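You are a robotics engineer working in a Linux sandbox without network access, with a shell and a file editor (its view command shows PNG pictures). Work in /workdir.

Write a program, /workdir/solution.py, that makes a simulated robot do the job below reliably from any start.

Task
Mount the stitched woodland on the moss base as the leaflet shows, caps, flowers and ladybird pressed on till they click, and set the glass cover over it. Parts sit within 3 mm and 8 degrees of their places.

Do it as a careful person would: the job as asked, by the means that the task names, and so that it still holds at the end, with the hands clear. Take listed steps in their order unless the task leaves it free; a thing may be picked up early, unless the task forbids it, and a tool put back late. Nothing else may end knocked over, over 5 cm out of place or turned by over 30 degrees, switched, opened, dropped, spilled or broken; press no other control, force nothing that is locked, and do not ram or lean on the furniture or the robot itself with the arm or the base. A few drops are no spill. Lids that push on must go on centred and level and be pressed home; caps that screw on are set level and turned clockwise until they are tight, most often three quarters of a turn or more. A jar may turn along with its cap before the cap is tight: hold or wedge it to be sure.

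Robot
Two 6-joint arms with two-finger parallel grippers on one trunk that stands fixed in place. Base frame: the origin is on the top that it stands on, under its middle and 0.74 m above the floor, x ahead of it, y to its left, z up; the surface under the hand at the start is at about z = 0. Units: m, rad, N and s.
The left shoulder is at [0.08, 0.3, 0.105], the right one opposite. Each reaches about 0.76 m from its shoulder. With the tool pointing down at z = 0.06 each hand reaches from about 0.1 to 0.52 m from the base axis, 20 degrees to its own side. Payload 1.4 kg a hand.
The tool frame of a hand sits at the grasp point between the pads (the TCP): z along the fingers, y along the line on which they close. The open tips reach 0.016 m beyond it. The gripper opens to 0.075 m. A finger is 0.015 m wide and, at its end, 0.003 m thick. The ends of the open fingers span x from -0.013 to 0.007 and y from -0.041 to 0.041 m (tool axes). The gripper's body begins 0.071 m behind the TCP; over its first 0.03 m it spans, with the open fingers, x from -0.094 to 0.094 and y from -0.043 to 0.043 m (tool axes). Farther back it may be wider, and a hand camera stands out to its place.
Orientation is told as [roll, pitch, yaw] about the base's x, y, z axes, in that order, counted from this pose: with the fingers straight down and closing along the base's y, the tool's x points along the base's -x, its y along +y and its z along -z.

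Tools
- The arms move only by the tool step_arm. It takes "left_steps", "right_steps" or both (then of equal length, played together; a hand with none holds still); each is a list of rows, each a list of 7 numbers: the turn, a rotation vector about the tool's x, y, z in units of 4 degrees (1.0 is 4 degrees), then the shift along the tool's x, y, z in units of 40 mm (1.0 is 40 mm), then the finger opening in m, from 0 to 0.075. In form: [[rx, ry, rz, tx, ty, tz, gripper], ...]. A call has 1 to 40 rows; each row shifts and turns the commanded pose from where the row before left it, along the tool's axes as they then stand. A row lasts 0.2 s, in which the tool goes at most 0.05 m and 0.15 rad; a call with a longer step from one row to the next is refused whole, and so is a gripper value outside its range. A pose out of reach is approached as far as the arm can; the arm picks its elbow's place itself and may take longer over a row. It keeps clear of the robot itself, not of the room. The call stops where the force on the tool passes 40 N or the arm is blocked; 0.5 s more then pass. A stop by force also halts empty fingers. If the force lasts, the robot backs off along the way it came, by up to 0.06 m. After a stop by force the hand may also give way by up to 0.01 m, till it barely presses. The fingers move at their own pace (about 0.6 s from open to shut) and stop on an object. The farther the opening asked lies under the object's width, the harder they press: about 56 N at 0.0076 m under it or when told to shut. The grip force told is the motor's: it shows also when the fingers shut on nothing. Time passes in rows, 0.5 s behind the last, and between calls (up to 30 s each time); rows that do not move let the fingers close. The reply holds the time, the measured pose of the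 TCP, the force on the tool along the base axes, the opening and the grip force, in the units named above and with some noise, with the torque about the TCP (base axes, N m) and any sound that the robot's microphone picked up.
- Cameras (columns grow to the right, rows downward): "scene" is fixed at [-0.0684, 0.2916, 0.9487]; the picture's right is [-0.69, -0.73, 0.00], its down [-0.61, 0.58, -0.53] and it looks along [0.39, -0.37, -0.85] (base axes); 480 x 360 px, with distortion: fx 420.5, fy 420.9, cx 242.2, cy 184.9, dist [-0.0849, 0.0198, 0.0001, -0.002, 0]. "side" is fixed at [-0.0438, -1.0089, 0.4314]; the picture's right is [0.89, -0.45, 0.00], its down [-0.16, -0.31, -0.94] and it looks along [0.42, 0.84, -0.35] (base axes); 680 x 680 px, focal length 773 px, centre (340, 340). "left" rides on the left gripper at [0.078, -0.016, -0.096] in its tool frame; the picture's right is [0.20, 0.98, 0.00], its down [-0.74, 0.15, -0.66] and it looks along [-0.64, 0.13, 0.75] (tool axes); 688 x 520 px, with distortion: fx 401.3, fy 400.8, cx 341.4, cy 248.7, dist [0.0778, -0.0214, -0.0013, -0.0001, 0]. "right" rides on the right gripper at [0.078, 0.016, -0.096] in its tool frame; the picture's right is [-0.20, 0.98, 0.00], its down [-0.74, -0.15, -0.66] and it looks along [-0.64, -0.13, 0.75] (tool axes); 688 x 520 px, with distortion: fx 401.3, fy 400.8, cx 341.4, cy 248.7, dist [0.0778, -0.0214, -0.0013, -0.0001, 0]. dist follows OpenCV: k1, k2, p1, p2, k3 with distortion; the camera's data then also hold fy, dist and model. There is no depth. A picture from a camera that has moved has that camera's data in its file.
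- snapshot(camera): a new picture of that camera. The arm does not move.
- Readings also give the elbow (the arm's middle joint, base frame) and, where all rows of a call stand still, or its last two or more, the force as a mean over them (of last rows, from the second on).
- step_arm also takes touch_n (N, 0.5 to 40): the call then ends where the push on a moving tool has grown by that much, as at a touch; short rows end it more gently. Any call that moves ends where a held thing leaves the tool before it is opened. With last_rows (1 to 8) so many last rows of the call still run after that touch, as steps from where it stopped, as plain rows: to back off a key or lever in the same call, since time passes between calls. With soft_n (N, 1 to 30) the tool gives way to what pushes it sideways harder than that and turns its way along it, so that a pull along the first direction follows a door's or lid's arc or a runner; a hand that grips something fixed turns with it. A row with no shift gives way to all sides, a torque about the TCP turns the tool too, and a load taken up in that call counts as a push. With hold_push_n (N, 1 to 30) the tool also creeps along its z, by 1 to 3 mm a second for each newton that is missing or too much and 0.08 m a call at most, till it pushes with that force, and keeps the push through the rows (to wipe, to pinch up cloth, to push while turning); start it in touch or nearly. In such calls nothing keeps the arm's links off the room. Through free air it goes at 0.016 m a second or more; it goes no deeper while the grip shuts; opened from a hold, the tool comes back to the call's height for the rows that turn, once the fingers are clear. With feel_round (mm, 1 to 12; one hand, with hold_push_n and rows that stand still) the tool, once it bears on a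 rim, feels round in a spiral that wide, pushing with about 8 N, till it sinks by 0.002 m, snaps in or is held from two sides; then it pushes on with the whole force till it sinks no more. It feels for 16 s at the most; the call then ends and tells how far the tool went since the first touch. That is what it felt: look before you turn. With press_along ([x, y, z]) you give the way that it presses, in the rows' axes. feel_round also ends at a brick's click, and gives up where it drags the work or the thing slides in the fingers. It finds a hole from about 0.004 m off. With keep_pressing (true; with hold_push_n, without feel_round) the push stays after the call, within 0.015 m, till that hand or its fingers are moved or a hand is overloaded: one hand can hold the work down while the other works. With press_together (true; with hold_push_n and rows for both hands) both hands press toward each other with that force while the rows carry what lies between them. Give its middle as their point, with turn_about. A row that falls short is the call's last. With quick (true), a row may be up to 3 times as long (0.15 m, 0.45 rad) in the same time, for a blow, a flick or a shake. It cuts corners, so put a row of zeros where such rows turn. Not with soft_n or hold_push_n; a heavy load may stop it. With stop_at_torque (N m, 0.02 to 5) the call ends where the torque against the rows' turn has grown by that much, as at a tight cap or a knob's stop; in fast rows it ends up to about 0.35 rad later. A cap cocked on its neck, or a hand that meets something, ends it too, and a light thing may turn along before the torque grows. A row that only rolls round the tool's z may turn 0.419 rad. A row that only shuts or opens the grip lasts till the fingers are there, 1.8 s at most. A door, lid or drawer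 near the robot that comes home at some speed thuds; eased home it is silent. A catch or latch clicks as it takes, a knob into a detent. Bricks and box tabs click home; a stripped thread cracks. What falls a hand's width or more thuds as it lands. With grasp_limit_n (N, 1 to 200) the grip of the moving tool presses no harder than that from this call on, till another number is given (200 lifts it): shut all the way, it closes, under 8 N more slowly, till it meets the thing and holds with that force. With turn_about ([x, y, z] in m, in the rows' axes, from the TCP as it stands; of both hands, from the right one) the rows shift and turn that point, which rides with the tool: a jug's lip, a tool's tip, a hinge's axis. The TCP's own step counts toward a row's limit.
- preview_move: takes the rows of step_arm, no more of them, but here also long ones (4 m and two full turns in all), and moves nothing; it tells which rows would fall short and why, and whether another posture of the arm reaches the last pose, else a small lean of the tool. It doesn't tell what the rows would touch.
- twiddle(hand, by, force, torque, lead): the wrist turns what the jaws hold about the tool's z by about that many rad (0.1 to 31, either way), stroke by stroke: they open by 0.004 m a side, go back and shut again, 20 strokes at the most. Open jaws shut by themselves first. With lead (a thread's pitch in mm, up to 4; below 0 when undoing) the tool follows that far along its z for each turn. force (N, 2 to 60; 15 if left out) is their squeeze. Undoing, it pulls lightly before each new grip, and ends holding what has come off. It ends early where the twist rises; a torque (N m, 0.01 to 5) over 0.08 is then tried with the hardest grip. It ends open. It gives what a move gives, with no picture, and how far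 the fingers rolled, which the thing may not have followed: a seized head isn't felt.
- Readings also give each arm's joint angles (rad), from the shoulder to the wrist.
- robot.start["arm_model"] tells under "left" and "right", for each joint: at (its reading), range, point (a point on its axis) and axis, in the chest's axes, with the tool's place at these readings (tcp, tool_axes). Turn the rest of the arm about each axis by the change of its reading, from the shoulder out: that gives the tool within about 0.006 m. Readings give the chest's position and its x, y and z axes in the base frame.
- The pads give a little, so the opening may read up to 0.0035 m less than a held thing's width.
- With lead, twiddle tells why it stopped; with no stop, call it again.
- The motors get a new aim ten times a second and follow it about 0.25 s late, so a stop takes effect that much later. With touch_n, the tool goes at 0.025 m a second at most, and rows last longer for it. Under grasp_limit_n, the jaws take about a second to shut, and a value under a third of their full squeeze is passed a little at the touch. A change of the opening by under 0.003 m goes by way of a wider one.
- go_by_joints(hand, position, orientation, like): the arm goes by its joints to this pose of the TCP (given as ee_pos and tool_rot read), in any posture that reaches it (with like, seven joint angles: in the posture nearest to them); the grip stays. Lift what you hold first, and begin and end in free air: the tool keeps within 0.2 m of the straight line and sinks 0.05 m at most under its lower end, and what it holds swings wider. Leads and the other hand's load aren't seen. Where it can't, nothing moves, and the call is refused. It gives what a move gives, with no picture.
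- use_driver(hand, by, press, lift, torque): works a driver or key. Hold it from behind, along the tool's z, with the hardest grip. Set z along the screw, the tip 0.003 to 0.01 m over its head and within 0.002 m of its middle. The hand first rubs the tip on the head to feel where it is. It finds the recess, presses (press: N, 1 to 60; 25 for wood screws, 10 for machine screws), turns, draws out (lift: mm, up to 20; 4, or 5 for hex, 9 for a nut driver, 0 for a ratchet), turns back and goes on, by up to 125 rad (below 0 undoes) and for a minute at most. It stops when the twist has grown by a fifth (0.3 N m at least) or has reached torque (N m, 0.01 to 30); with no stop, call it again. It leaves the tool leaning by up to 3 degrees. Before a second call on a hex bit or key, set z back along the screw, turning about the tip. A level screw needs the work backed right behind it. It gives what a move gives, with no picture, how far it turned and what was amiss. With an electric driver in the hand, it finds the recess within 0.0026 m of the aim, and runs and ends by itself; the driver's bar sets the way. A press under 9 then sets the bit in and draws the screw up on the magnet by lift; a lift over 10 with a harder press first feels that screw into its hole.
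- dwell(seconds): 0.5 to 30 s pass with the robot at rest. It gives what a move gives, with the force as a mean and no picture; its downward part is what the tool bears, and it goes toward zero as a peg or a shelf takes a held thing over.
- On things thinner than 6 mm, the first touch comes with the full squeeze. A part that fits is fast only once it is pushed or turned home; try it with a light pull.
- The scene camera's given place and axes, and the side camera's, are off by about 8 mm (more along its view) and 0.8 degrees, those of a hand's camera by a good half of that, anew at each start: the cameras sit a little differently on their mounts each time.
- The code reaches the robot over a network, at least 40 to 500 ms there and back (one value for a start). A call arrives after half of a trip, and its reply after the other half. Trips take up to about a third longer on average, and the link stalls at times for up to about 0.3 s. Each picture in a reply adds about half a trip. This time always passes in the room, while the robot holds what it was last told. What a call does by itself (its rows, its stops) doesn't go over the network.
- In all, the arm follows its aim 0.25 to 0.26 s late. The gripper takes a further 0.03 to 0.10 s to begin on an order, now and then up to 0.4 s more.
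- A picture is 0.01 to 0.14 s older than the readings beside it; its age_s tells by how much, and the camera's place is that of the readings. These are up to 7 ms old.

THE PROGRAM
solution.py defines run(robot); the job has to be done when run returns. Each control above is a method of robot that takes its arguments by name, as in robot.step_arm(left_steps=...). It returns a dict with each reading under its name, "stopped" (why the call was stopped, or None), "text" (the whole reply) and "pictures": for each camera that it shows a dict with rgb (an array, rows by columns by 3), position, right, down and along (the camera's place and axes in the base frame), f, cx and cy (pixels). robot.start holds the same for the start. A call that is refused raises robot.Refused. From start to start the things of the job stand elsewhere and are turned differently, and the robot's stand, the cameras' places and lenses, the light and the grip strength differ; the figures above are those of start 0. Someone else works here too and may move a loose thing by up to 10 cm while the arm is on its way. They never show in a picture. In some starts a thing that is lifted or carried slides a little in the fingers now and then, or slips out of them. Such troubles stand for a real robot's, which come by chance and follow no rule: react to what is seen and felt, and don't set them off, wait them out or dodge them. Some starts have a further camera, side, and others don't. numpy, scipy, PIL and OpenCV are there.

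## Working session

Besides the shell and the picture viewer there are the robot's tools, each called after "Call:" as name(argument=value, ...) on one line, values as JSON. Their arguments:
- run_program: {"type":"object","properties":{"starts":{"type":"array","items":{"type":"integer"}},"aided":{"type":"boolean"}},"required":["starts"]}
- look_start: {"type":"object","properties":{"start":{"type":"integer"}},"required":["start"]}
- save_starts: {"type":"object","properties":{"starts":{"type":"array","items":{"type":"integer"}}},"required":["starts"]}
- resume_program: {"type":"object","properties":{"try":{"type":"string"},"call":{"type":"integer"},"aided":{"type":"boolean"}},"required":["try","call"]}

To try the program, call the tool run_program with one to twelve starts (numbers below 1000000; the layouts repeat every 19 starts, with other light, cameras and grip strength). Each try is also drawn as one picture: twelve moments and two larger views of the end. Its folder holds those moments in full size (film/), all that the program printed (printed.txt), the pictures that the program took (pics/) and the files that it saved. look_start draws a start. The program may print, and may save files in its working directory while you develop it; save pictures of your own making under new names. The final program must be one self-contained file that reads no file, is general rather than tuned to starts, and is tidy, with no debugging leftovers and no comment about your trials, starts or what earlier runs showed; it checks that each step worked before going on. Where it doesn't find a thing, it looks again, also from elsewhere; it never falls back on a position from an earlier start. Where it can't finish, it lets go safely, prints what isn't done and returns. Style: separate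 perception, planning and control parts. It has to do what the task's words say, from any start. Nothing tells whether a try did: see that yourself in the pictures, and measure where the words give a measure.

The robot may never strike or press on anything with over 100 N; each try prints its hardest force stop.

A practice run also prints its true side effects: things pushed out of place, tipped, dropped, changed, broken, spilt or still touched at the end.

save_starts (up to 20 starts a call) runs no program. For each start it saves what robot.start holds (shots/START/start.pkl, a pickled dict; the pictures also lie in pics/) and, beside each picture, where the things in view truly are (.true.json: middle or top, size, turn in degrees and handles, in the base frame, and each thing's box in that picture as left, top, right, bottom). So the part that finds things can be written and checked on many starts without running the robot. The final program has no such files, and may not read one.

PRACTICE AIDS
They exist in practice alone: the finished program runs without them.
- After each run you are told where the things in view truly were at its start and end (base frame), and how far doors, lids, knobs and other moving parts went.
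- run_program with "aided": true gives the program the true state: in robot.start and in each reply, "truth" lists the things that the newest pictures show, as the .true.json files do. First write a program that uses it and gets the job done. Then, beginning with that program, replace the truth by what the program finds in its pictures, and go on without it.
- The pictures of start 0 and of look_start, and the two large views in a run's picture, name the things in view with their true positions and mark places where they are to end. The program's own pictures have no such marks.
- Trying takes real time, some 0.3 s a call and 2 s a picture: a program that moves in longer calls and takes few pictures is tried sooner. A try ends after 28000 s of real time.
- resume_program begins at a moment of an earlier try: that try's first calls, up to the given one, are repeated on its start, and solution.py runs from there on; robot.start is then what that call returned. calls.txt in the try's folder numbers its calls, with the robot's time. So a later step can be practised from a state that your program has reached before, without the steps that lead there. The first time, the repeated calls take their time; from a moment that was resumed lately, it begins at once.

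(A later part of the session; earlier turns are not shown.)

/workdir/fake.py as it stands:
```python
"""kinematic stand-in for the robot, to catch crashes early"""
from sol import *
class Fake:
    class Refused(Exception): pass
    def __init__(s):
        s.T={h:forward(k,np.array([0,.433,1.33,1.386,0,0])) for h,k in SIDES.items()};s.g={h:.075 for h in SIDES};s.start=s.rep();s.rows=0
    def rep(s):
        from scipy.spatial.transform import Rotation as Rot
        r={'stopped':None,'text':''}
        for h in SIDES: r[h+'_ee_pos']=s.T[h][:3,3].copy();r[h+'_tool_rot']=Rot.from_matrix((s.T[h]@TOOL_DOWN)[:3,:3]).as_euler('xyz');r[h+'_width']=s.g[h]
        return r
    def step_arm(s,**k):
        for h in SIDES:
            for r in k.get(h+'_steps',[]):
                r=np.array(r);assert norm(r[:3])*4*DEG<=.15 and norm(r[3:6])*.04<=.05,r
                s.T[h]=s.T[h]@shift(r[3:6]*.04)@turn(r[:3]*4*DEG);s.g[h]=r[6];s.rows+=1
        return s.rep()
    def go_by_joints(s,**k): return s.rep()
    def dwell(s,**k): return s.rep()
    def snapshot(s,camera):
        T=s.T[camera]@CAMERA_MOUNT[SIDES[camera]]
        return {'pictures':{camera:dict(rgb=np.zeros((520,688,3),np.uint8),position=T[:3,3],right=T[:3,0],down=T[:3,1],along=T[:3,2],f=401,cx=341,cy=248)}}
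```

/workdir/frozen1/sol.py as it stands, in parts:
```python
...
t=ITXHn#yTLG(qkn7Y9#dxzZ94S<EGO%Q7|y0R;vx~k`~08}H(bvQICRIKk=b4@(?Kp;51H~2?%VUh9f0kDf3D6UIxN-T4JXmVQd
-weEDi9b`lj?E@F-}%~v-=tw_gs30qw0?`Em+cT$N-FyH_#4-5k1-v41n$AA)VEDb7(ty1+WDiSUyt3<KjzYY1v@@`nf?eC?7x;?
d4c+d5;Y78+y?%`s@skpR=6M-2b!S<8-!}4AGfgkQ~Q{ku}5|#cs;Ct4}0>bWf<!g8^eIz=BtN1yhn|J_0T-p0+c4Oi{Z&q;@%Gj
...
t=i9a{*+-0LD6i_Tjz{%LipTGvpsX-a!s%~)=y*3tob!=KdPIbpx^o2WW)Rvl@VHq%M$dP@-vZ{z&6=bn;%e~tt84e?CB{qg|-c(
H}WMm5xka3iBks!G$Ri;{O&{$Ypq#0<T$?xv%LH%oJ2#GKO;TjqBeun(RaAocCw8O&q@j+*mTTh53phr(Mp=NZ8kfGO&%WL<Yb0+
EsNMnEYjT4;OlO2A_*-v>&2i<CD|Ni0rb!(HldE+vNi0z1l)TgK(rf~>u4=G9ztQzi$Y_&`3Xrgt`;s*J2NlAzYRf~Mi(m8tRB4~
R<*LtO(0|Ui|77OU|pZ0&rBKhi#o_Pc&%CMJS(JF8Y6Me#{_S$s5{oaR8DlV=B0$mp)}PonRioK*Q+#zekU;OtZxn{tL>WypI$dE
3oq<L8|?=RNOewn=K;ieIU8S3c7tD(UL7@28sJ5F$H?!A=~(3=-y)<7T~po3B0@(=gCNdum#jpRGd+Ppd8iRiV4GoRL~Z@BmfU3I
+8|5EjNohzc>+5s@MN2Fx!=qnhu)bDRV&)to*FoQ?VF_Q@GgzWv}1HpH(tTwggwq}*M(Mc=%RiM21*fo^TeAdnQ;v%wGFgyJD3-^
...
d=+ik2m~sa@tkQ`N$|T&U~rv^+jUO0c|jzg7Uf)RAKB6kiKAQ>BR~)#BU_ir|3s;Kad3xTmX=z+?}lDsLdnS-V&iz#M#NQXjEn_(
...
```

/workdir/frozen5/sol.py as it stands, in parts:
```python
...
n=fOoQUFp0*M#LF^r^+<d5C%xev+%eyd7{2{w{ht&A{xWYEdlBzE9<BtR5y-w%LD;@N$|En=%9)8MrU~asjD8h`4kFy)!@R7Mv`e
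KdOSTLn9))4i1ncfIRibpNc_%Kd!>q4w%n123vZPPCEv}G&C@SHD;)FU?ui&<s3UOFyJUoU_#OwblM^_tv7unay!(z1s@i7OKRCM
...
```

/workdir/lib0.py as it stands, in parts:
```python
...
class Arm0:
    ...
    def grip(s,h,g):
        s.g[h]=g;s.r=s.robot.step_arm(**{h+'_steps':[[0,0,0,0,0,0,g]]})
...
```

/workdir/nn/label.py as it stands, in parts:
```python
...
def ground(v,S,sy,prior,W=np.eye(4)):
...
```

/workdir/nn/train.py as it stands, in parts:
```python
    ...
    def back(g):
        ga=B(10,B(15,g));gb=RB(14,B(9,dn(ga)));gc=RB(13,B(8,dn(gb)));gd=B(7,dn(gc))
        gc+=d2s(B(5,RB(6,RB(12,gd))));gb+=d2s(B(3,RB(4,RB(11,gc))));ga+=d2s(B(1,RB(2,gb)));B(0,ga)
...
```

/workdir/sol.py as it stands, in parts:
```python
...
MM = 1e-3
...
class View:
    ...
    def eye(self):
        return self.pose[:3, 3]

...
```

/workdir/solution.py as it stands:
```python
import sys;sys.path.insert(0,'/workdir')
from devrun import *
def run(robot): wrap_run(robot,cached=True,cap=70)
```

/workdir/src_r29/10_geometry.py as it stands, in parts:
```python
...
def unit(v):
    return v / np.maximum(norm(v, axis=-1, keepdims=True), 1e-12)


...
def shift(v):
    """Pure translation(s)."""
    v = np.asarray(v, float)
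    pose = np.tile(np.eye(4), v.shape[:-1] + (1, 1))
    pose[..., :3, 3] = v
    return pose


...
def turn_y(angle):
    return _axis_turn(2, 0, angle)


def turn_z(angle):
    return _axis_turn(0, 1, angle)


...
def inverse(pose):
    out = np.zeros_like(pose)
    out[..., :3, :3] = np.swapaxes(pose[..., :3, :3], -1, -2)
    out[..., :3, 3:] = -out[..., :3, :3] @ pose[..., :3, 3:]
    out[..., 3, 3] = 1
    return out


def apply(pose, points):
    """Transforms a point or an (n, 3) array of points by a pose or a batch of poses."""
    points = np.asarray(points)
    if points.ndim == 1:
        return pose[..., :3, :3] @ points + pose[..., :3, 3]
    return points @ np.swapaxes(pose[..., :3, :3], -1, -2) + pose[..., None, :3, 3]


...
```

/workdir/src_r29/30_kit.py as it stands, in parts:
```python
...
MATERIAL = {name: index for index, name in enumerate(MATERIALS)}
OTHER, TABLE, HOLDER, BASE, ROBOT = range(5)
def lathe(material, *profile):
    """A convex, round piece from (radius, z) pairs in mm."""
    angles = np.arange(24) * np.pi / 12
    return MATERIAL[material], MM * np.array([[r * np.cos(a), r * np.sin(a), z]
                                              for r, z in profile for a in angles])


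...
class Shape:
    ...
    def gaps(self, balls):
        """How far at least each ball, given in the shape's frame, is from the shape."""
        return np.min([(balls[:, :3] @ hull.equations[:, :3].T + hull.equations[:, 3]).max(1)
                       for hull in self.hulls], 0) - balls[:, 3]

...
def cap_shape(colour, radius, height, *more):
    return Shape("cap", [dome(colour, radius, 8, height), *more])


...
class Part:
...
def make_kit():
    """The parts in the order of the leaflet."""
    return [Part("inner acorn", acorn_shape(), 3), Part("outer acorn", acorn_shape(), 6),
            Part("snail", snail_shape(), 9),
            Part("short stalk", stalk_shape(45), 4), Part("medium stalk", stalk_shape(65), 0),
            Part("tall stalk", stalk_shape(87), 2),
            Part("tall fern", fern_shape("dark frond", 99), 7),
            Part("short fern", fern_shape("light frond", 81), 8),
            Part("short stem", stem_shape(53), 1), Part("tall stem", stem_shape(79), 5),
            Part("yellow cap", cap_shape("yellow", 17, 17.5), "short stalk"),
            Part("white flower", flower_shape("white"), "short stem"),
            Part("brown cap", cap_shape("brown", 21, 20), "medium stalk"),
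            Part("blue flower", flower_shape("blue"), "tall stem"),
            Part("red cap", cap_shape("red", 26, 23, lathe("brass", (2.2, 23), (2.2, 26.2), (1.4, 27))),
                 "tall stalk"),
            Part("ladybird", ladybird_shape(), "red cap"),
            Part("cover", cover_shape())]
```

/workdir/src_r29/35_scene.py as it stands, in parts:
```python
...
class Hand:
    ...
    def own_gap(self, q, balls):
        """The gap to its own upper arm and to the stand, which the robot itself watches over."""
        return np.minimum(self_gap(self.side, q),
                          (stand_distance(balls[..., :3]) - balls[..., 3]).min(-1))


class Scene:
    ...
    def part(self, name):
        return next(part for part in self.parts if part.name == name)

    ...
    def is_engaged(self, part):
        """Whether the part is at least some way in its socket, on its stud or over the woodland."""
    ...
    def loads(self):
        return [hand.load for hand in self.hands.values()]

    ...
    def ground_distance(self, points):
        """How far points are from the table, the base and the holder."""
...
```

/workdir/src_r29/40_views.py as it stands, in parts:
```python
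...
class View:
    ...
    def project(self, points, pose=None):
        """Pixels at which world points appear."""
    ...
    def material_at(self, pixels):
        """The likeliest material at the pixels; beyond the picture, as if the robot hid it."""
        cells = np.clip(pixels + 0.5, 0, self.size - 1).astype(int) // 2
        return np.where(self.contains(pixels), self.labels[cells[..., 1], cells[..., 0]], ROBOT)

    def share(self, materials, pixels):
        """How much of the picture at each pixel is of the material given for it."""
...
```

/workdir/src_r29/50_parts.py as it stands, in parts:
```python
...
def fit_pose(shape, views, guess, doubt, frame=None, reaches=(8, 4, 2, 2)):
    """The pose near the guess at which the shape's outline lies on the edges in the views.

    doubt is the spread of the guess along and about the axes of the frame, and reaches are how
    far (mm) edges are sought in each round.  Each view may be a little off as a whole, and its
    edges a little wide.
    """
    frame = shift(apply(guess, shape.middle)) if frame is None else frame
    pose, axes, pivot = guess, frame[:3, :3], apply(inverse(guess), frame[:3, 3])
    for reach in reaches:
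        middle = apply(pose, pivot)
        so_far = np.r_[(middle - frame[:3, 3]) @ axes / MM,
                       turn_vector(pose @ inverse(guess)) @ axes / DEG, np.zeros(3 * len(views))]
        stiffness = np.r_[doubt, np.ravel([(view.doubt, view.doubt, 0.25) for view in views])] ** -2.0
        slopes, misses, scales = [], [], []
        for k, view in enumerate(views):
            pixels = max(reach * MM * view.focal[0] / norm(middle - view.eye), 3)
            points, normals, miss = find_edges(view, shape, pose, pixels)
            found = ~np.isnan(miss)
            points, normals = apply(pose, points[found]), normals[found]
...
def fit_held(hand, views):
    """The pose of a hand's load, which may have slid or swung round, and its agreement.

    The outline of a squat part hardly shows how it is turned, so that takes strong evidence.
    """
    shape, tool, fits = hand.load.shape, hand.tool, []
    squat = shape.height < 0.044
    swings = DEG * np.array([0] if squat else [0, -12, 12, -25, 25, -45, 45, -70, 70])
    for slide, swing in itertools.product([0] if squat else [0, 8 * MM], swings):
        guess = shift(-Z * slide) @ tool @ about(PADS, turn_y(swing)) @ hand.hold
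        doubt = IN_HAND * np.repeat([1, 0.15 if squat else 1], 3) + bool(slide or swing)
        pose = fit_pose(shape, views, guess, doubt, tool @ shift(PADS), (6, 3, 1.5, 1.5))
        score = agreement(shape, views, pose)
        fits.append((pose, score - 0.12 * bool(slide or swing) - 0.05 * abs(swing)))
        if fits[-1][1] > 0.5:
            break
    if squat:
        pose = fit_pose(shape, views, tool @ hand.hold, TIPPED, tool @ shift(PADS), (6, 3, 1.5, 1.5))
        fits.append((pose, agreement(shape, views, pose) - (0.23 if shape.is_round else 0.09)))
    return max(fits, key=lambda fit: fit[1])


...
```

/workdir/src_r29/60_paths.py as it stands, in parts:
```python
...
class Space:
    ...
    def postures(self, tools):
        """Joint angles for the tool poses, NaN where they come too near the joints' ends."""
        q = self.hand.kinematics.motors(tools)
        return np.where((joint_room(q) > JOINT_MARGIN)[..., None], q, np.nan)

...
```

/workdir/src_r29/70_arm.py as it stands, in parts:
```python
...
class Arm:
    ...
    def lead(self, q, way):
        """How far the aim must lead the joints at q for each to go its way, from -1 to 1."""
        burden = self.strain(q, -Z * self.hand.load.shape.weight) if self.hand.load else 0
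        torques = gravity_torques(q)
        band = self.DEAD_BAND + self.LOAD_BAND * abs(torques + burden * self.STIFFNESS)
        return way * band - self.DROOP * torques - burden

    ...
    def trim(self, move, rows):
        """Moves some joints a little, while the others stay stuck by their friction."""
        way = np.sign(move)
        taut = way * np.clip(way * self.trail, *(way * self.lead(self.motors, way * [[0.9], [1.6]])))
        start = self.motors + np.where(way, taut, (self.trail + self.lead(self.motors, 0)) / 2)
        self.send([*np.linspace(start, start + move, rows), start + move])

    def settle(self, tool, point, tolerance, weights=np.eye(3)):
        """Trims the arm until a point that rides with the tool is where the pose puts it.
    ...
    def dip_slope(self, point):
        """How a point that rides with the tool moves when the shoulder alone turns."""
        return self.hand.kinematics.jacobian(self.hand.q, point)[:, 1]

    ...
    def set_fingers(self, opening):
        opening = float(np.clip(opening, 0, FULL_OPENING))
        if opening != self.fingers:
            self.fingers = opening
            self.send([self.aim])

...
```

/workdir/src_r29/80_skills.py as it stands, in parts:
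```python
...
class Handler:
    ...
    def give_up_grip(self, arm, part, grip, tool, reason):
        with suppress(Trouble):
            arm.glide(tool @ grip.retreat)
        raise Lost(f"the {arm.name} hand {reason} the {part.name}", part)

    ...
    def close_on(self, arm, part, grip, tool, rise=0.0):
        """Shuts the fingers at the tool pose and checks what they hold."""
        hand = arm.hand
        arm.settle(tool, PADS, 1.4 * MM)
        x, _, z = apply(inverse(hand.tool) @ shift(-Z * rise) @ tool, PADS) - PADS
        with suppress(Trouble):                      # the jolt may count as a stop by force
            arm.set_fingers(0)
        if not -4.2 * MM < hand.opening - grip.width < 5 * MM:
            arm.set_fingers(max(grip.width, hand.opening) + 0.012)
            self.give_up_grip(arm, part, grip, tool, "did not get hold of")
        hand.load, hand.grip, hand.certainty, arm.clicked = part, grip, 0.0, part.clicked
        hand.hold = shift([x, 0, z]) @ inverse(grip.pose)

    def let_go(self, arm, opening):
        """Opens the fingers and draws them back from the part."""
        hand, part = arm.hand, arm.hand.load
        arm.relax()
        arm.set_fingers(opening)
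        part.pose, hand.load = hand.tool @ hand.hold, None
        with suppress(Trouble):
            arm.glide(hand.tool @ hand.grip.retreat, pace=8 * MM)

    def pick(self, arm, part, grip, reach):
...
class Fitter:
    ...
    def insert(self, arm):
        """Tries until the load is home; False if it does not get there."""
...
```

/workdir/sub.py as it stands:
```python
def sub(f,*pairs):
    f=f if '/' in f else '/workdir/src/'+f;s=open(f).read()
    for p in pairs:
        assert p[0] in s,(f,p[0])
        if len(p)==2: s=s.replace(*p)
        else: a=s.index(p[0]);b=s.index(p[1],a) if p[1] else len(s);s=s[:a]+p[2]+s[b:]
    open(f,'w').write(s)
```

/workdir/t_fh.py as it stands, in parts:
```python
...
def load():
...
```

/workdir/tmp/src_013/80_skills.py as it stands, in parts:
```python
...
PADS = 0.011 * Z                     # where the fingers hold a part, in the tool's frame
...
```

```bash
cd /workdir && cat src/00_head.py src/70_arm.py; awk 'length>100 {print FILENAME":"FNR": "$0}' src/[0-8]*.py src/90*.py; head -c 600 src/99_weights.py; tail -c 200 src/99_weights.py
```

```text
"""Mounts the stitched woodland on its moss base and sets the glass cover over it.

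The file is in six parts: geometry, models of the robot and the kit, perception, planning,
control, and the job itself.  Lengths are in metres, angles in radians, poses are 4x4 matrices.
"""
import base64
import io
import itertools
import zlib
from contextlib import suppress
from dataclasses import dataclass, replace
from functools import cached_property, lru_cache

import cv2
import numpy as np
from numpy.lib.stride_tricks import sliding_window_view
from scipy.ndimage import distance_transform_edt
from scipy.sparse.csgraph import dijkstra
from scipy.spatial import ConvexHull
from scipy.spatial.distance import cdist

# =============================================================================================
# Control: moving the arms
# =============================================================================================

ROW_UNITS = np.repeat([4 * DEG, 0.04], 3)
ROW_GRAIN = np.repeat([0.01 * DEG, 0.1 * MM], 3)     # the robot rounds each row to this


def step_between(a, b):
    """The turn and the shift, along its own axes, that take pose a to pose b."""
    step = inverse(a) @ b
    return np.r_[turn_vector(step), step[:3, 3]]


class Arm:
    """Moves one arm and keeps its Hand in the scene up to date.

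    The joints are soft and have friction: each trails its aim by a dead band that grows with
    its load, and presses in proportion to how far the aim lies beyond that.
    """

    STIFFNESS = np.array([80, 80, 80, 10, 10, 10])               # N m per rad
    DEAD_BAND = MM * np.array([5.2, 3.8, 4, 7.5, 9.5, 10])
    LOAD_BAND = MM * np.array([0, 1.9, 2.1, 7, 15, 0])           # per N m
    DROOP = MM * np.array([0, 0.3, 0.5, 1, 7, 0])                # per N m
    GEAR_PLAY = MM * np.array([2.3, 0.8, 0.5, 0.6, 0.8, 1.3])
    JERK = MM * np.array([3, 4, 4, 1.5, 1.5])                    # the least a joint moves surely

    def __init__(self, robot, hand):
        self.robot, self.hand, self.name, self.side = robot, hand, hand.name, hand.side
        self.motors, self.slack = self.read_motors(robot.start), np.zeros(6)
        self.fingers = float(np.clip(robot.start[f"{self.name}_width"], 0, FULL_OPENING))
        self.clicked, self.partner = False, None
        self.lose_aim()
        self.note(robot.start)

    def read_motors(self, reply):
        roll, pitch, yaw = reply[f"{self.name}_tool_rot"]
        return backward(self.side, shift(reply[f"{self.name}_ee_pos"])
                        @ turn_z(yaw) @ turn_y(pitch) @ turn_x(roll) @ TOOL_DOWN)

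    def lose_aim(self):
        self.aim, self.aim_known = self.motors, False

    def note(self, reply):
        before, self.motors = self.motors, self.read_motors(reply)
        moved = abs(self.motors - before)
        self.slack = np.clip(self.slack + np.sign(self.trail) * moved * (moved > 2.5 * MM),
                             -self.GEAR_PLAY, self.GEAR_PLAY)
        self.hand.q, self.hand.opening = self.motors - self.slack, reply[f"{self.name}_width"]
        self.clicked |= any(sound in str(reply.get("heard")) for sound in ("snap", "click"))

    @property
    def trail(self):
        return self.aim - self.motors

    def lengths(self, aims):
        """How far the tool goes from each aim to the next, counting its turn."""
        tools = forward(self.side, aims)
        steps = np.array(list(map(step_between, tools, tools[1:])))
        return np.maximum(norm(steps[:, :3], axis=1) / 3, norm(steps[:, 3:], axis=1))

    def send(self, aims):
        """Plays joint aims, one a row.  Raises Trouble if the robot stops or falls short."""
        aims = np.vstack([self.aim, np.clip(aims, JOINT_LOW, JOINT_HIGH)])
        aims = np.vstack([np.linspace(a, b, 2 + int(length / 0.045))[1:]
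                          for a, b, length in zip(aims, aims[1:], self.lengths(aims))])
        for first in range(0, len(aims), 40):
            command, rows = forward(self.side, self.aim), []
            for tool in forward(self.side, aims[first:first + 40]):
                step = np.rint(step_between(command, tool) / ROW_GRAIN) * ROW_GRAIN
                command = command @ shift(step[3:]) @ turn(step[:3])
                rows.append([*(step / ROW_UNITS).tolist(), self.fingers])
            try:
                reply = self.robot.step_arm(**{f"{self.name}_steps": rows})
            except self.robot.Refused as refusal:
                raise Trouble(str(refusal)) from refusal
            self.aim = backward(self.side, command)
            self.note(reply)
            if reply["stopped"] or f"{self.name} hand out of reach" in reply["text"]:
                self.lose_aim()
                if reply["stopped"]:
                    self.partner.note(reply)
                    self.partner.lose_aim()
                raise Trouble(reply["stopped"] or f"the {self.name} hand fell short of its aim")

    def fix_aim(self):
        """Gives the arm an absolute aim where it stands, as rows only ever change the aim."""
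        q, side = np.clip(self.motors, JOINT_LOW + 0.02, JOINT_HIGH - 0.02), self.side
        r = forward(side, q) @ TOOL_DOWN
        angles = [np.arctan2(r[2, 1], r[2, 2]), -np.arcsin(r[2, 0]), np.arctan2(r[1, 0], r[0, 0])]
        position, angles = r[:3, 3].round(3).tolist(), np.round(angles, 3).tolist()
        like = np.array([-side * q[0], q[1], 0, q[2], q[3], side * q[4] + np.pi / 2, -side * q[5]])
        with suppress(self.robot.Refused):
            reply = self.robot.go_by_joints(hand=self.name, position=position, orientation=angles,
                                            like=like.tolist())
            self.aim = self.read_motors({f"{self.name}_ee_pos": position,
                                         f"{self.name}_tool_rot": angles})
            self.aim_known = not reply["stopped"]
            self.note(reply)

    def strain(self, q, force):
        """How far the aim must lie beyond the joint angles for the pads to push with the force."""
        return force @ self.hand.kinematics.jacobian(q, PADS) / self.STIFFNESS

    def lead(self, q, way):
        """How far the aim must lead the joints at q for each to go its way, from -1 to 1."""
        burden = self.strain(q, -Z * self.hand.load.shape.weight) if self.hand.load else 0
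        torques = gravity_torques(q)
        band = self.DEAD_BAND + self.LOAD_BAND * abs(torques + burden * self.STIFFNESS)
        return way * band - self.DROOP * torques - burden

    def ramp(self, start, end, pace):
        """Joint aims from start to end, eased, no row being longer than the pace (m)."""
        count = 2 + int(12 * self.lengths(np.linspace(start, end, 13)).max() / pace)
        speeds = np.r_[1, [2] * (count - 2), 1, 0.3]
        return list(start + (end - start) * (np.cumsum(speeds) / speeds.sum())[:, None])

    def follow(self, corners):
        """Goes by way of the joint angles, and comes to rest at the last."""
        aims = [self.aim] + [b + self.lead(b, np.clip((b - a) / 0.01, -0.9, 0.9))
                             for a, b in zip([self.motors, *corners], corners)]
        pace = 0.04 if self.hand.load is None else 0.028
        self.send([aim for a, b in zip(aims, aims[1:]) for aim in self.ramp(a, b, pace)]
                  + 2 * aims[-1:])

    def glide(self, *tools, pace=6 * MM, force=0 * Z):
        """Moves the tool straight to each pose; at the last it may push with the force (N)."""
        poses = [self.hand.tool]
        for tool in tools:
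            start = poses[-1]
            swing, way = np.split(step_between(start, tool), 2)
            count = 2 + int(max(norm(way), norm(swing) / 6) / pace)
            poses += [start @ shift(way * share) @ turn(swing * share)
                      for share in np.linspace(0, 1, count + 1)[1:]]
        path = self.hand.kinematics.motors(np.array(poses))
        if np.isnan(path).any() or joint_room(path[-1]) < -0.06:
            raise Trouble(f"out of the {self.name} hand's reach")
        ways = np.clip(np.diff(path, axis=0) * count / (2 * MM), -1, 1)
        aims = [self.motors + self.lead(self.motors, 0.8 * ways[0])]
        aims += [q + self.lead(q, way) + self.GEAR_PLAY * way for q, way in zip(path[1:], ways)]
        rising = np.linspace(0, 1, 2 + int(norm(force) / 5))[1:, None]
        self.send([*aims, *(aims[-1] + self.strain(path[-1], force) * rising)])
        if norm(apply(self.hand.tool - poses[-1], PADS)) > 0.025:
            self.follow(path[:1])
            raise Trouble(f"the {self.name} arm came against something")

    def trim(self, move, rows):
        """Moves some joints a little, while the others stay stuck by their friction."""
        way = np.sign(move)
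        taut = way * np.clip(way * self.trail, *(way * self.lead(self.motors, way * [[0.9], [1.6]])))
        start = self.motors + np.where(way, taut, (self.trail + self.lead(self.motors, 0)) / 2)
        self.send([*np.linspace(start, start + move, rows), start + move])

    def settle(self, tool, point, tolerance, weights=np.eye(3)):
        """Trims the arm until a point that rides with the tool is where the pose puts it.

        The miss is weighted by the matrix.  Each try uses the few joints that promise the most.
        """
        for _ in range(6):
            miss = weights @ apply(tool - self.hand.tool, point)
            if norm(miss) < tolerance:
                return
            slopes, choices = weights @ self.hand.kinematics.jacobian(self.hand.q, point), []
            for used in itertools.product((0, 1), repeat=5):
                some = slopes[:, :5] * used
                move = np.linalg.solve(some.T @ some + 0.03 ** 2 * np.eye(5), some.T @ miss)
                left = np.r_[miss - some @ move, 0.03 * move, norm(some, axis=0) * self.JERK]
                choices.append((norm(left), np.r_[move, 0]))
            self.trim(min(choices[1:], key=lambda choice: choice[0])[1], 3)
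            tolerance *= 1.1

    def dip_slope(self, point):
        """How a point that rides with the tool moves when the shoulder alone turns."""
        return self.hand.kinematics.jacobian(self.hand.q, point)[:, 1]

    def dip(self, point, depth):
        """Lowers the point by the shoulder alone, which is the arm's most exact movement."""
        self.trim(np.eye(6)[1] * depth / -self.dip_slope(point)[2], 2 + int(abs(depth) / (2.5 * MM)))

    def press(self, force, rounds):
        """Presses down with the force (N), while the wrist wiggles round so that nothing jams."""
        strain = self.strain(self.hand.q, -Z * force)
        way = np.clip(strain / (4 * MM), -1, 1) * [0, 1, 1, 0, 0, 0]
        goal = self.motors + strain + self.lead(self.motors, way)
        share = np.linspace(0, 1, 6 * rounds + 2)[1:, None]
        aims = self.aim + (goal - self.aim) * np.minimum(1.3 * share, 1)
        circle = np.sin(2 * np.pi * rounds * share + [np.pi / 2, 0]) * [0.045, 0.037]
        aims[:, 3:5] += circle * np.minimum(2 * np.sin(np.pi * share), 1)
        with suppress(Trouble):                      # a stop by force only ends the pressing
            self.send(aims)

    def relax(self):
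        """Takes the tension out of the arm, so that it stays put when it lets go."""
        with suppress(Trouble):                      # a stop by force does so too
            self.send(np.linspace(self.aim, self.motors, 4)[1:])

    def set_fingers(self, opening):
        opening = float(np.clip(opening, 0, FULL_OPENING))
        if opening != self.fingers:
            self.fingers = opening
            self.send([self.aim])

    def look(self):
        picture = self.robot.snapshot(camera=self.name)["pictures"][self.name]
        view = View(self.name, picture, self.hand.opening, self.hand.balance)
        self.motors = view.q
        self.hand.q = view.q = view.q - self.slack
        view.pose = self.hand.tool @ self.hand.kinematics.mount
        return view


class Arms:
    """Both arms, which make way for each other."""

    def __init__(self, robot, scene, rng):
        self.scene, self.rng = scene, rng
        self.of = {hand: Arm(robot, hand) for hand in scene.hands.values()}
        for arm in self:
            arm.partner = self.of[scene.other(arm.hand)]

    def __iter__(self):
        return iter(self.of.values())

    def travel(self, arm, goal):
        """Goes to the joint angles by a free way."""
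        if not joint_room(goal) > 0:
            raise Trouble(f"out of the {arm.name} hand's reach")
        space = Space(self.scene, arm.hand)
        if not arm.aim_known and space.clearance(arm.hand.q[None])[0] > 5 * MM:
            arm.fix_aim()
        arm.follow(plan_path(space, goal, self.rng))

    def park(self, arm, posture=PARKED):
        self.travel(arm, mirrored(arm.side, posture))

    def ready_fingers(self, arm, opening):
        """Sets the opening of an empty hand, after parking it if they might touch something."""
        balls = np.vstack([hand_balls(arm.side, width)[:2 * len(FINGER_BALLS)]
                           for width in np.linspace(arm.fingers, opening, 8)])
        if Space(self.scene, arm.hand).gaps(placed(arm.hand.tool, balls)).min() < 4 * MM:
            self.park(arm)
        arm.set_fingers(opening)

    def withdraw(self):
        for arm in self:
            with suppress(Trouble):
                self.park(arm)

    def go(self, arm, goal):
        """Travels, first sending the other arm aside if it is in the way."""
        other, balls = arm.partner, arm.hand.balls(goal)
        for gap, posture in ((0.1, PARKED), (0.05, ASIDE)):
            if not ball_gaps(balls, other.hand.balls(other.hand.q)).min() < gap:
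                with suppress(NoWay):
                    return self.travel(arm, goal)
            self.park(other, posture)
        return self.travel(arm, goal)

    def aim_camera(self, arm, targets, liking, distances, ignore=(), berth=0.03, squint=0.0):
        """Brings the camera to where it sees the target points; False if it cannot.

        It stays the berth away from the other arm.
        """
        space = Space(self.scene, arm.hand, berth=berth)
        postures = plan_looks(space, targets, liking, self.rng, distances, ignore, squint)
        for q in itertools.islice(postures, 3):
            with suppress(NoWay):
                self.travel(arm, q)
                return True
        return False


src/30_kit.py:31:     return MATERIAL[material], MM * np.array([[x, s * y, z] for x, y, z in corners for s in (1, -1)])
src/30_kit.py:211:              (0, 7, 15.3), (4, 3, 19), (14, 3, 12), (14, 5.6, 15.3), (15, 2.5, 18), (20, 1.5, 15.3)),
src/30_kit.py:269:             Part("red cap", cap_shape("red", 26, 23, lathe("brass", (2.2, 23), (2.2, 26.2), (1.4, 27))),
src/45_calibration.py:164:         """Fits the errors to the sockets and finger tips, and then to all spots that views share."""
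src/50_parts.py:94:         stiffness = np.r_[doubt, np.ravel([(view.doubt, view.doubt, 0.25) for view in views])] ** -2.0
src/50_parts.py:146:     """Whether something that is not of the kit hides the place of a shape that rests on the ground."""
src/50_parts.py:190:         pose = fit_pose(shape, views, tool @ hand.hold, TIPPED, tool @ shift(PADS), (6, 3, 1.5, 1.5))
src/50_parts.py:276:     afloat = 0 if scene.is_engaged(replace(part, pose=pose)) else scene.ground_distance(corners).min()
src/50_parts.py:322:     knowledge = sum(((np.eye(3) - np.outer(unit(line), unit(line))) / (line @ line) for line in lines),
src/52_surroundings.py:14:     """For each point, in how many views it lies on the material, and in how many on other ground."""
src/52_surroundings.py:88:     """Limits to the heights of cells: what covers much of the table is a leaflet, and leans back."""
src/60_paths.py:80:                 gaps = np.minimum(self.gaps(balls).min(-1), self.hand.own_gap(postures[some], balls))
src/62_grips.py:195:     """A posture of the giver, in mid-air, at which the other tool can be at the offset from its own."""
src/62_grips.py:199:              @ turn_z(rng.uniform(-np.pi, np.pi, count)) @ turn_y(np.arccos(rng.uniform(-1, 1, count)))
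src/62_grips.py:285:     steps = turn_z(rng.uniform(-np.pi, np.pi, count))[:, :3, 0] * rng.uniform(0.02, longest, (count, 1))
src/70_arm.py:151:         taut = way * np.clip(way * self.trail, *(way * self.lead(self.motors, way * [[0.9], [1.6]])))
src/70_arm.py:179:         self.trim(np.eye(6)[1] * depth / -self.dip_slope(point)[2], 2 + int(abs(depth) / (2.5 * MM)))
src/75_watching.py:88:         lines = [view.eye - point for view in views if view.material_at(view.project(point)) != ROBOT]
src/75_watching.py:123:         """Looks for a lost part round where it last was; once that has failed, all over the table."""
# The layers of the segmenter, in the form that segmenter_layers reads.
SEGMENTER_WEIGHTS = """
c-kDgd9Y>KmDab%GoL%ZDKlTrl~q}@N@__hwR;e4yJ;|B2*M^BI-mzI0YPA}O&Eh6gdG7yn6Lwf18j#0{^*8A65Z9bX30XTE~!<m
8dS>4tjg)-@W%V@c;-ECug5<bH}8G-oU`{@>-&D+Irleq|EJ4;;_{Wt`@27L=|8^sm(Ks$i?=R);nK%0f9dkc?qv6ySH5}qk6pzV
?_d1;yRTpR#Y<b4|M_qKt#3d2=Kk;PU;o0ZfB)-$@f-f9KKGlS`{w`f`Y(Lv?|%Bf`^o?FxBvO?{rVR!zw*^rj(+pyFMs!A*S>zK
WTmm9RlP|l`0PeDy?^kN%tswtT=aAm%q#sw_j8ht%Xk^<u)lY1I1Ab1^GUPFsg0tKoNYpZdM%ONdDYOkUz4(#2)QzS-P@FWwY`j1
v`BW)Jc^@m+@_=KaW6H2FSq4McG`<WJ;V5jH$75~OyWJBC3VywFH`(tzJ2%6+8q&^uSa2CcGk>4im{V}vEqB1<7{FnMLjo-lHxE&tZHT{pJ_R*T3+4-}=^fzw;J3zdZjhU;4xUyV-R6-#OE(b9M<E_r~^{e>uFZABwN|`*@7q{kvDqRdd!~-Me^v
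vEQ9_`@#O|sO(3V!`u7Q*T4N6uYL1V>#wfQ{AGJ__FKmN(ZetO!E5)w`Jc`|vmQQo`CGs9%in+SaQo!$=6kO{dVIDqD>a_lC)tCu
-Tw#Q81wZ
"""
```

```bash
cd /workdir && cat src/35_scene.py; sed -n 190,203p src/62_grips.py; sed -n 282,288p src/62_grips.py; sed -n 74,84p src/60_paths.py
```

```text
# =============================================================================================
# Models: the scene as it is believed to be
# =============================================================================================

# The raster on which things that are not of the kit are mapped.
CLUTTER_CORNER, CLUTTER_PITCH, CLUTTER_CELLS = np.array([-0.2, -1.1, 0.0]), 0.01, (115, 220, 45)


@dataclass(eq=False)
class Hand:
    """The state of one arm."""
    name: str
    kinematics: Kinematics
    q: np.ndarray = None
    opening: float = FULL_OPENING
    load: Part = None
    hold: np.ndarray = None          # the load's pose in the tool's frame
    grip: object = None              # the Grip in which it took the load
    certainty: float = 0.0           # how well the pictures agreed with the hold
    balance: np.ndarray = None       # the colour gains of its camera

    @property
    def side(self):
        return SIDES[self.name]

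    @property
    def tool(self):
        return self.kinematics.tool(self.q)

    @property
    def bears_weight(self):
        return self.load is not None and self.load.shape.weight > 0

    def balls(self, q):
        """The bulk of hand, load and arm at the joint angles q (may be a batch)."""
        *links, tool = self.kinematics.frames(q)
        balls = [placed(tool, hand_balls(self.side, self.opening))]
        if self.load is not None:
            balls.append(placed(tool @ self.hold, self.load.shape.balls))
        return np.concatenate(balls + list(map(placed, links, LINK_BALLS)), -2)

    def own_gap(self, q, balls):
        """The gap to its own upper arm and to the stand, which the robot itself watches over."""
        return np.minimum(self_gap(self.side, q),
                          (stand_distance(balls[..., :3]) - balls[..., 3]).min(-1))


class Scene:
    def __init__(self):
        self.hands = {name: Hand(name, Kinematics(side)) for name, side in SIDES.items()}
        self.parts = make_kit()
        self.base = None
        self.holder = None
        self.clutter = None
        self.sought = list(self.parts)

    def other(self, hand):
        return self.hands["left" if hand.name == "right" else "right"]

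    def part(self, name):
        return next(part for part in self.parts if part.name == name)

    def bearer(self, part):
        """The part onto which this one is pressed, if any."""
        return self.part(part.seat) if isinstance(part.seat, str) else None

    def seat(self, part):
        """The pose in which the part is to end."""
        bearer = self.bearer(part)
        if bearer:
            return bearer.pose @ shift(Z * bearer.shape.pieces[-1][1][:, 2].min())
        if part.seat is None:
            return self.base @ shift(Z * (PLINTH_HEIGHT - BASE_HEIGHT))
        return self.base @ shift(SOCKETS[part.seat] - Z * PEG_LENGTH)

    def has_seat(self, part):
        """Whether what the part goes on is ready for it."""
        return self.bearer(part) is None or self.bearer(part).mounted

    def is_seated(self, part):
        if part.pose is None or not self.has_seat(part):
            return False
        if part.shape.snaps_on:
            return part.clicked and norm((part.pose - self.seat(part))[:3, 3]) < 7 * MM
        seat = part.shape.nearest_alike(self.seat(part), part.pose)
        play = 2.5 * MM * (part.shape.kind == "cover")     # between its rim and the moss
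        x, y, z = apply(part.pose - seat, part.shape.middle)
        return (norm([x, y, max(z, -z / 4)]) < 3 * MM + play
                and norm(turn_vector(inverse(seat) @ part.pose)) < 8 * DEG)

    def is_engaged(self, part):
        """Whether the part is at least some way in its socket, on its stud or over the woodland."""
        if not self.has_seat(part):
            return False
        pose = inverse(self.seat(part)) @ part.pose
        if part.shape.kind == "cover":
            return norm(pose[:2, 3]) < 0.04 and pose[2, 3] < 0.12
        return (norm(pose[:2, 3]) < 9 * MM and pose[2, 2] > 0.94
                and -0.016 < pose[2, 3] < 0.75 * part.shape.entry)

    def move_base(self, pose):
        """Moves the base with all that is mounted on it."""
        for part in self.parts:
            if part.mounted:
                part.pose = pose @ inverse(self.base) @ part.pose
        self.base = pose

    def exposed(self, shape, pose):
        """What shows of a shape at the pose: its foot may be sunk in the base or the holder."""
        return shape.without_foot if self.ground_distance(apply(pose, 5 * MM * Z)) < 0 else shape

    def loads(self):
        return [hand.load for hand in self.hands.values()]

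    def resting(self):
        """The parts whose place is known and that no hand holds."""
        return [part for part in self.parts if part.pose is not None and part not in self.loads()]

    def is_taken(self, part, pose):
        """Whether the part at the pose would lie deep in another whose place is known."""
        balls = placed(pose, part.shape.balls)
        return any(ball_gaps(balls, placed(other.pose, other.shape.balls)).min()
                   < (-0.03 if "cover" in (part.name, other.name) else -8 * MM)
                   for other in self.resting()
                   if other is not self.bearer(part) and not (other.mounted and part.seat is None))

    def set_clutter(self, heights):
        levels = np.arange(CLUTTER_CELLS[2]) * CLUTTER_PITCH
        free = levels >= heights[..., None]
        self.clutter = ((distance_transform_edt(free) - 0.5) * CLUTTER_PITCH).astype(np.float32)

    def outside_holder(self, points):
        local = abs(apply(inverse(self.holder), points)[..., :2]) - HOLDER_SIZE / 2
        return prism_distance(local[..., 0], local[..., 1])

    def table_room(self, points):
        """How far points on the table are from the base and the holder."""
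        room = norm(points[..., :2] - self.base[:2, 3], axis=-1) - BASE_RADIUS
        return room if self.holder is None else np.minimum(room, self.outside_holder(points))

    def ground_distance(self, points):
        """How far points are from the table, the base and the holder."""
        gap = z = points[..., 2]
        if self.base is not None:
            radius = norm(points[..., :2] - self.base[:2, 3], axis=-1)
            gap = np.minimum(gap, prism_distance(radius - MOSS_RADIUS, z - BASE_HEIGHT))
            gap = np.minimum(gap, prism_distance(radius - BASE_RADIUS, z - PLINTH_HEIGHT))
        if self.holder is not None:
            gap = np.minimum(gap, prism_distance(self.outside_holder(points), z - HOLDER_HEIGHT))
        return gap

    def stranger_distance(self, points):
        """How far points are from the clutter and from where sought parts may be."""
        gap = self.clutter_distance(points)
        unseen = [part.shape.height for part in self.sought if part.pose is None]
        if unseen:
            x, y, z = np.moveaxis(points, -1, 0)
            off_feet = np.hypot(x - 0.06, abs(y) - 0.3)
            gap = np.minimum(gap, z - np.minimum(max(unseen) + 0.01, off_feet + 0.03))
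        return gap

    def clutter_distance(self, points):
        cells = np.rint((points - CLUTTER_CORNER) / CLUTTER_PITCH).astype(int)
        index = np.ravel_multi_index(np.moveaxis(cells, -1, 0), CLUTTER_CELLS, mode="clip")
        return self.clutter.ravel()[index]


            costs[k, apart] = np.where(gap > 3 * MM, second.cost + 0.01 / gap, np.inf)
    return costs


def plan_meeting(scene, giver, offset, rng):
    """A posture of the giver, in mid-air, at which the other tool can be at the offset from its own."""
    taker = replace(scene.other(giver), opening=FULL_OPENING)
    count = 6000
    tools = (shift(rng.uniform([0.2, -0.15, 0.14], [0.5, 0.15, 0.38], (count, 3)))
             @ turn_z(rng.uniform(-np.pi, np.pi, count)) @ turn_y(np.arccos(rng.uniform(-1, 1, count)))
             @ turn_z(rng.uniform(-np.pi, np.pi, count)))[:, None]
    spaces = Space.at_best(scene, giver), Space.at_best(scene, taker)
    stages = shift([0 * Z, -0.045 * Z])
    giving, taking = spaces[0].postures(tools @ stages), spaces[1].postures(tools @ offset @ stages)
def helpful_steps(scene, hand, part, longest, least_gain, rng):
    """Free steps over the table that leave the part handier for the hand, best first."""
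    count = 500
    steps = turn_z(rng.uniform(-np.pi, np.pi, count))[:, :3, 0] * rng.uniform(0.02, longest, (count, 1))
    costs, room = np.stack([rate_spots(scene, part, shift(steps * share) @ part.pose, [hand])
                            for share in np.linspace(0, 1, 8)], 1)
    helpful = (costs[-1] < costs[0] - least_gain) & (room.min(0) >= np.minimum(room[0], 5 * MM))
        """
        result = np.full((len(postures), 2), -1.0)
        valid = np.flatnonzero(joint_room(postures) > 0)
        for some in np.array_split(valid, 1 + len(valid) // 300):
            if len(some):
                balls = self.hand.balls(postures[some])
                gaps = np.minimum(self.gaps(balls).min(-1), self.hand.own_gap(postures[some], balls))
                if self.hand.bears_weight:
                    hanging = self.hand.kinematics.tool(postures[some]) @ self.hand.hold
                    gaps = np.minimum(gaps, 0.045 - 0.1 * angle_between(hanging[:, :3, 2], Z))
                result[some] = np.c_[gaps, (balls[..., 2] - balls[..., 3]).min(-1)]
```

```bash
cd /workdir && cat > tmp/e.py <<'EOF'
import sys;sys.path.insert(0,'/workdir')
from sub import sub
sub('30_kit.py',
("""    return MATERIAL[material], MM * np.array([[x, s * y, z] for x, y, z in corners for s in (1, -1)])
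""","""    return MATERIAL[material], MM * np.array([[x, s * y, z] for x, y, z in corners
                                              for s in (1, -1)])
"""),
("""(15, 2.5, 18), (20, 1.5, 15.3)),
""","""(15, 2.5, 18),
             (20, 1.5, 15.3)),
"""),
("""            Part("red cap", cap_shape("red", 26, 23, lathe("brass", (2.2, 23), (2.2, 26.2), (1.4, 27))),
                 "tall stalk"),
""","""            Part("red cap", cap_shape("red", 26, 23, pin), "tall stalk"),
"""),
('''    """The parts in the order of the leaflet."""
''','''    """The parts in the order of the leaflet."""
    pin = lathe("brass", (2.2, 23), (2.2, 26.2), (1.4, 27))
'''))
sub('45_calibration.py',
("Fits the errors to the sockets and finger tips, and then to all spots that views share.","Fits the errors to the sockets and finger tips, then to all spots that views share."))
sub('50_parts.py',
("""        stiffness = np.r_[doubt, np.ravel([(view.doubt, view.doubt, 0.25) for view in views])] ** -2.0
""",""),
("""    for reach in reaches:
        middle = apply(pose, pivot)
""","""    stiffness = np.r_[doubt, np.ravel([(view.doubt, view.doubt, 0.25) for view in views])] ** -2.0
    for reach in reaches:
        middle = apply(pose, pivot)
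"""),
("Whether something that is not of the kit hides the place of a shape that rests on the ground.","Whether something that is not of the kit hides the place of a resting shape."),
("""    shape, tool, fits = hand.load.shape, hand.tool, []
    squat = shape.height < 0.044
""","""    shape, tool, fits = hand.load.shape, hand.tool, []
    squat, pads, reaches = shape.height < 0.044, tool @ shift(PADS), (6, 3, 1.5, 1.5)
    is_faint = shape.kind == "fern" and len(views) == 1
"""),
("doubt, tool @ shift(PADS), (6, 3, 1.5, 1.5))","doubt, pads, reaches)"),
("TIPPED, tool @ shift(PADS), (6, 3, 1.5, 1.5))","TIPPED, pads, reaches)"),
("""        if fits[-1][1] > 0.5:
            break
""","""        if fits[-1][1] > 0.5:
            break
        if is_faint:
            del fits[1:]
"""),
("""    The outline of a squat part hardly shows how it is turned, so that takes strong evidence.
""","""    The outline of a squat part hardly shows how it is turned, nor does one view of a fern, so
    that takes strong evidence.
"""),
("""    afloat = 0 if scene.is_engaged(replace(part, pose=pose)) else scene.ground_distance(corners).min()
""","""    is_engaged = scene.is_engaged(replace(part, pose=pose))
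    afloat = 0 if is_engaged else scene.ground_distance(corners).min()
"""),
("""    knowledge = sum(((np.eye(3) - np.outer(unit(line), unit(line))) / (line @ line) for line in lines),
                    np.zeros((3, 3)))
""","""    knowledge = np.zeros((3, 3))
    for line in lines:
        knowledge += (np.eye(3) - np.outer(unit(line), unit(line))) / (line @ line)
"""))
sub('52_surroundings.py',
("For each point, in how many views it lies on the material, and in how many on other ground.","For each point, in how many views it lies on the material and in how many on other ground."),
("Limits to the heights of cells: what covers much of the table is a leaflet, and leans back.","Limits to the heights of cells: what covers much of the table is a leaflet and leans back."))
sub('60_paths.py',
("""                gaps = np.minimum(self.gaps(balls).min(-1), self.hand.own_gap(postures[some], balls))
""","""                gaps = np.minimum(self.gaps(balls).min(-1),
                                  self.hand.own_gap(postures[some], balls))
"""))
sub('62_grips.py',
("A posture of the giver, in mid-air, at which the other tool can be at the offset from its own.","A posture of the giver in mid-air at which the other tool can be at the offset from it."),
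("""             @ turn_z(rng.uniform(-np.pi, np.pi, count)) @ turn_y(np.arccos(rng.uniform(-1, 1, count)))
""","""             @ turn_z(rng.uniform(-np.pi, np.pi, count))
             @ turn_y(np.arccos(rng.uniform(-1, 1, count)))
"""),
("""    steps = turn_z(rng.uniform(-np.pi, np.pi, count))[:, :3, 0] * rng.uniform(0.02, longest, (count, 1))
""","""    directions = turn_z(rng.uniform(-np.pi, np.pi, count))[:, :3, 0]
    steps = directions * rng.uniform(0.02, longest, (count, 1))
"""))
sub('70_arm.py',
("""        taut = way * np.clip(way * self.trail, *(way * self.lead(self.motors, way * [[0.9], [1.6]])))
""","""        least, most = way * self.lead(self.motors, way * [[0.9], [1.6]])
        taut = way * np.clip(way * self.trail, least, most)
"""),
("""        self.trim(np.eye(6)[1] * depth / -self.dip_slope(point)[2], 2 + int(abs(depth) / (2.5 * MM)))
""","""        rows = 2 + int(abs(depth) / (2.5 * MM))
        self.trim(np.eye(6)[1] * depth / -self.dip_slope(point)[2], rows)
"""))
sub('75_watching.py',
("""        lines = [view.eye - point for view in views if view.material_at(view.project(point)) != ROBOT]
""","""        lines = [view.eye - point for view in views
                 if view.material_at(view.project(point)) != ROBOT]
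"""),
("Looks for a lost part round where it last was; once that has failed, all over the table.","Looks for a lost part round where it last was; if that has failed, all over the table."))
sub('80_skills.py',
('''        """Shuts the fingers at the tool pose and checks what they hold."""
''','''    def let_go(self, arm, opening):''',
'''        """Shuts the fingers at the tool pose and checks what they hold.

        If they catch a thicker piece of what the other hand holds, they try from farther back.
        """
        hand = arm.hand
        for aim in (tool, tool @ shift(-3.5 * MM * Z)):
            arm.settle(aim, PADS, 1.4 * MM)
            x, _, z = apply(inverse(hand.tool) @ shift(-Z * rise) @ aim, PADS) - PADS
            with suppress(Trouble):                  # the jolt may count as a stop by force
                arm.set_fingers(0)
            excess = hand.opening - grip.width
            if -4.2 * MM < excess < 5 * MM:
                hand.load, hand.grip, hand.certainty, arm.clicked = part, grip, 0.0, part.clicked
                hand.hold = shift([x, 0, z]) @ inverse(grip.pose)
                return
            arm.set_fingers(max(grip.width, hand.opening) + 0.012)
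            if excess < 0 or part not in self.scene.loads():
                break
        self.give_up_grip(arm, part, grip, tool, "did not get hold of")

'''))
EOF
cat sub.py; python3 tmp/e.py && python3 build.py && awk 'length>100 {print FILENAME":"FNR": "$0}' src/[0-8]*.py src/90*.py; sed -n '/def close_on/,/def pick/p' src/80_skills.py; sed -n '/^def fit_held/,/^def clearest/p' src/50_parts.py; cat build.py; head -c 400 src/99_weights.py | cut -c1-130; awk '{print length}' src/99_weights.py | sort -n | uniq -c
```

```text
def sub(f,*pairs):
    f=f if '/' in f else '/workdir/src/'+f;s=open(f).read()
    for p in pairs:
        assert p[0] in s,(f,p[0])
        if len(p)==2: s=s.replace(*p)
        else: a=s.index(p[0]);b=s.index(p[1],a) if p[1] else len(s);s=s[:a]+p[2]+s[b:]
    open(f,'w').write(s)
    def close_on(self, arm, part, grip, tool, rise=0.0):
        """Shuts the fingers at the tool pose and checks what they hold.

        If they catch a thicker piece of what the other hand holds, they try from farther back.
        """
        hand = arm.hand
        for aim in (tool, tool @ shift(-3.5 * MM * Z)):
            arm.settle(aim, PADS, 1.4 * MM)
            x, _, z = apply(inverse(hand.tool) @ shift(-Z * rise) @ aim, PADS) - PADS
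            with suppress(Trouble):                  # the jolt may count as a stop by force
                arm.set_fingers(0)
            excess = hand.opening - grip.width
            if -4.2 * MM < excess < 5 * MM:
                hand.load, hand.grip, hand.certainty, arm.clicked = part, grip, 0.0, part.clicked
                hand.hold = shift([x, 0, z]) @ inverse(grip.pose)
                return
            arm.set_fingers(max(grip.width, hand.opening) + 0.012)
            if excess < 0 or part not in self.scene.loads():
                break
        self.give_up_grip(arm, part, grip, tool, "did not get hold of")

    def let_go(self, arm, opening):
        """Opens the fingers and draws them back from the part."""
        hand, part = arm.hand, arm.hand.load
        arm.relax()
        arm.set_fingers(opening)
        part.pose, hand.load = hand.tool @ hand.hold, None
        with suppress(Trouble):
            arm.glide(hand.tool @ hand.grip.retreat, pace=8 * MM)

    def pick(self, arm, part, grip, reach):
def fit_held(hand, views):
    """The pose of a hand's load, which may have slid or swung round, and its agreement.

    The outline of a squat part hardly shows how it is turned, nor does one view of a fern, so
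    that takes strong evidence.
    """
    shape, tool, fits = hand.load.shape, hand.tool, []
    squat, pads, reaches = shape.height < 0.044, tool @ shift(PADS), (6, 3, 1.5, 1.5)
    is_faint = shape.kind == "fern" and len(views) == 1
    swings = DEG * np.array([0] if squat else [0, -12, 12, -25, 25, -45, 45, -70, 70])
    for slide, swing in itertools.product([0] if squat else [0, 8 * MM], swings):
        guess = shift(-Z * slide) @ tool @ about(PADS, turn_y(swing)) @ hand.hold
        doubt = IN_HAND * np.repeat([1, 0.15 if squat else 1], 3) + bool(slide or swing)
        pose = fit_pose(shape, views, guess, doubt, pads, reaches)
        score = agreement(shape, views, pose)
        fits.append((pose, score - 0.12 * bool(slide or swing) - 0.05 * abs(swing)))
        if fits[-1][1] > 0.5:
            break
        if is_faint:
            del fits[1:]
    if squat:
        pose = fit_pose(shape, views, tool @ hand.hold, TIPPED, pads, reaches)
        fits.append((pose, agreement(shape, views, pose) - (0.23 if shape.is_round else 0.09)))
    return max(fits, key=lambda fit: fit[1])


def clearest_views(views, shape, pose, count):
import glob,sys
s=''.join(open(f).read() for f in sorted(glob.glob('/workdir/src/*.py')))
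open('/workdir/sol.py','w').write(s)
if 'final' in sys.argv: open('/workdir/solution.py','w').write(s.rstrip()+'\n')
# The layers of the segmenter, in the form that segmenter_layers reads.
SEGMENTER_WEIGHTS = """
c-kDgd9Y>KmDab%GoL%ZDKlTrl~q}@N@__hwR;e4yJ;|B2*M^BI-mzI0YPA}O&Eh6gdG7yn6Lwf18j#0{^*8A65Z9bX30XTE~!<m
8dS>4tjg)-@W%V@c;-ECug5<bH}8G-oU`{@>-&D+Irleq|EJ4;;_{Wt`@27L=|8^sm(Ks$i?=R);nK%0f9dkc?qv6ySH5}qk6pzV
?_d1;yRTpR#Y<b4|M_qKt#3d2=Kk;PU;o0ZfB)-$@f-f9KKGlS`{w`f`Y(Lv?|%Bf`^o?FxBvO?{rVR!zw*^rj(+pyFMs!A*S>zK
W
      1 3
      1 9
      1 23
      1 71
   1441 100
```

```bash
cd /workdir && (timeout 280 python3 dry.py 74 2>&1 | tail -4); (timeout 280 python3 dry.py 80 2>&1 | tail -4); rm -f STOP; python3 build.py final && python3 -c "
import ast,sys
src=open('solution.py').read();t=ast.parse(src)
names={n.id for n in ast.walk(t) if isinstance(n,ast.Name) and isinstance(n.ctx,ast.Load)}|{n.attr for n in ast.walk(t) if isinstance(n,ast.Attribute)}
defs=[n.name for n in ast.walk(t) if isinstance(n,(ast.FunctionDef,ast.ClassDef))]+[x.id for n in t.body if isinstance(n,ast.Assign) for tg in n.targets for x in ast.walk(tg) if isinstance(x,ast.Name)]+[a.asname or a.name for n in t.body if isinstance(n,(ast.Import,ast.ImportFrom)) for a in n.names]
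print('unused',[d for d in defs if d not in names and not d.startswith('__')])
"; grep -n "open(\|truth\|print(" solution.py | head; wc solution.py; rm -rf src_r30; cp -r src src_r30
```

```text
== layout 74
The woodland is mounted and covered.
cpu 22 views 148 rss 146
sim 829 s, 322 calls, 148 pics, cpu 21, wall est 22 min
== layout 80
The woodland is mounted and covered.
cpu 23 views 147 rss 146
sim 861 s, 325 calls, 147 pics, cpu 22, wall est 23 min
unused ['wrap']
3380:                print(f"Setback: {trouble}.")
3415:        print(f"Giving up: {trouble}.")
3418:    print(f"Not done: {', '.join(missing)}." if missing else "The woodland is mounted and covered.")
  4865  20628 307522 solution.py
```

```bash
cd /workdir && grep -n -A4 "^def wrap" src/*.py; grep -n "wrap(" src/[0-9][0-8]*.py *.py | grep -v "^sol" | head
```

```text
src/10_geometry.py:15:def wrap(angle):
src/10_geometry.py-16-    return (angle + np.pi) % (2 * np.pi) - np.pi
src/10_geometry.py-17-
src/10_geometry.py-18-
src/10_geometry.py-19-def shift(v):
src/10_geometry.py:15:def wrap(angle):
```

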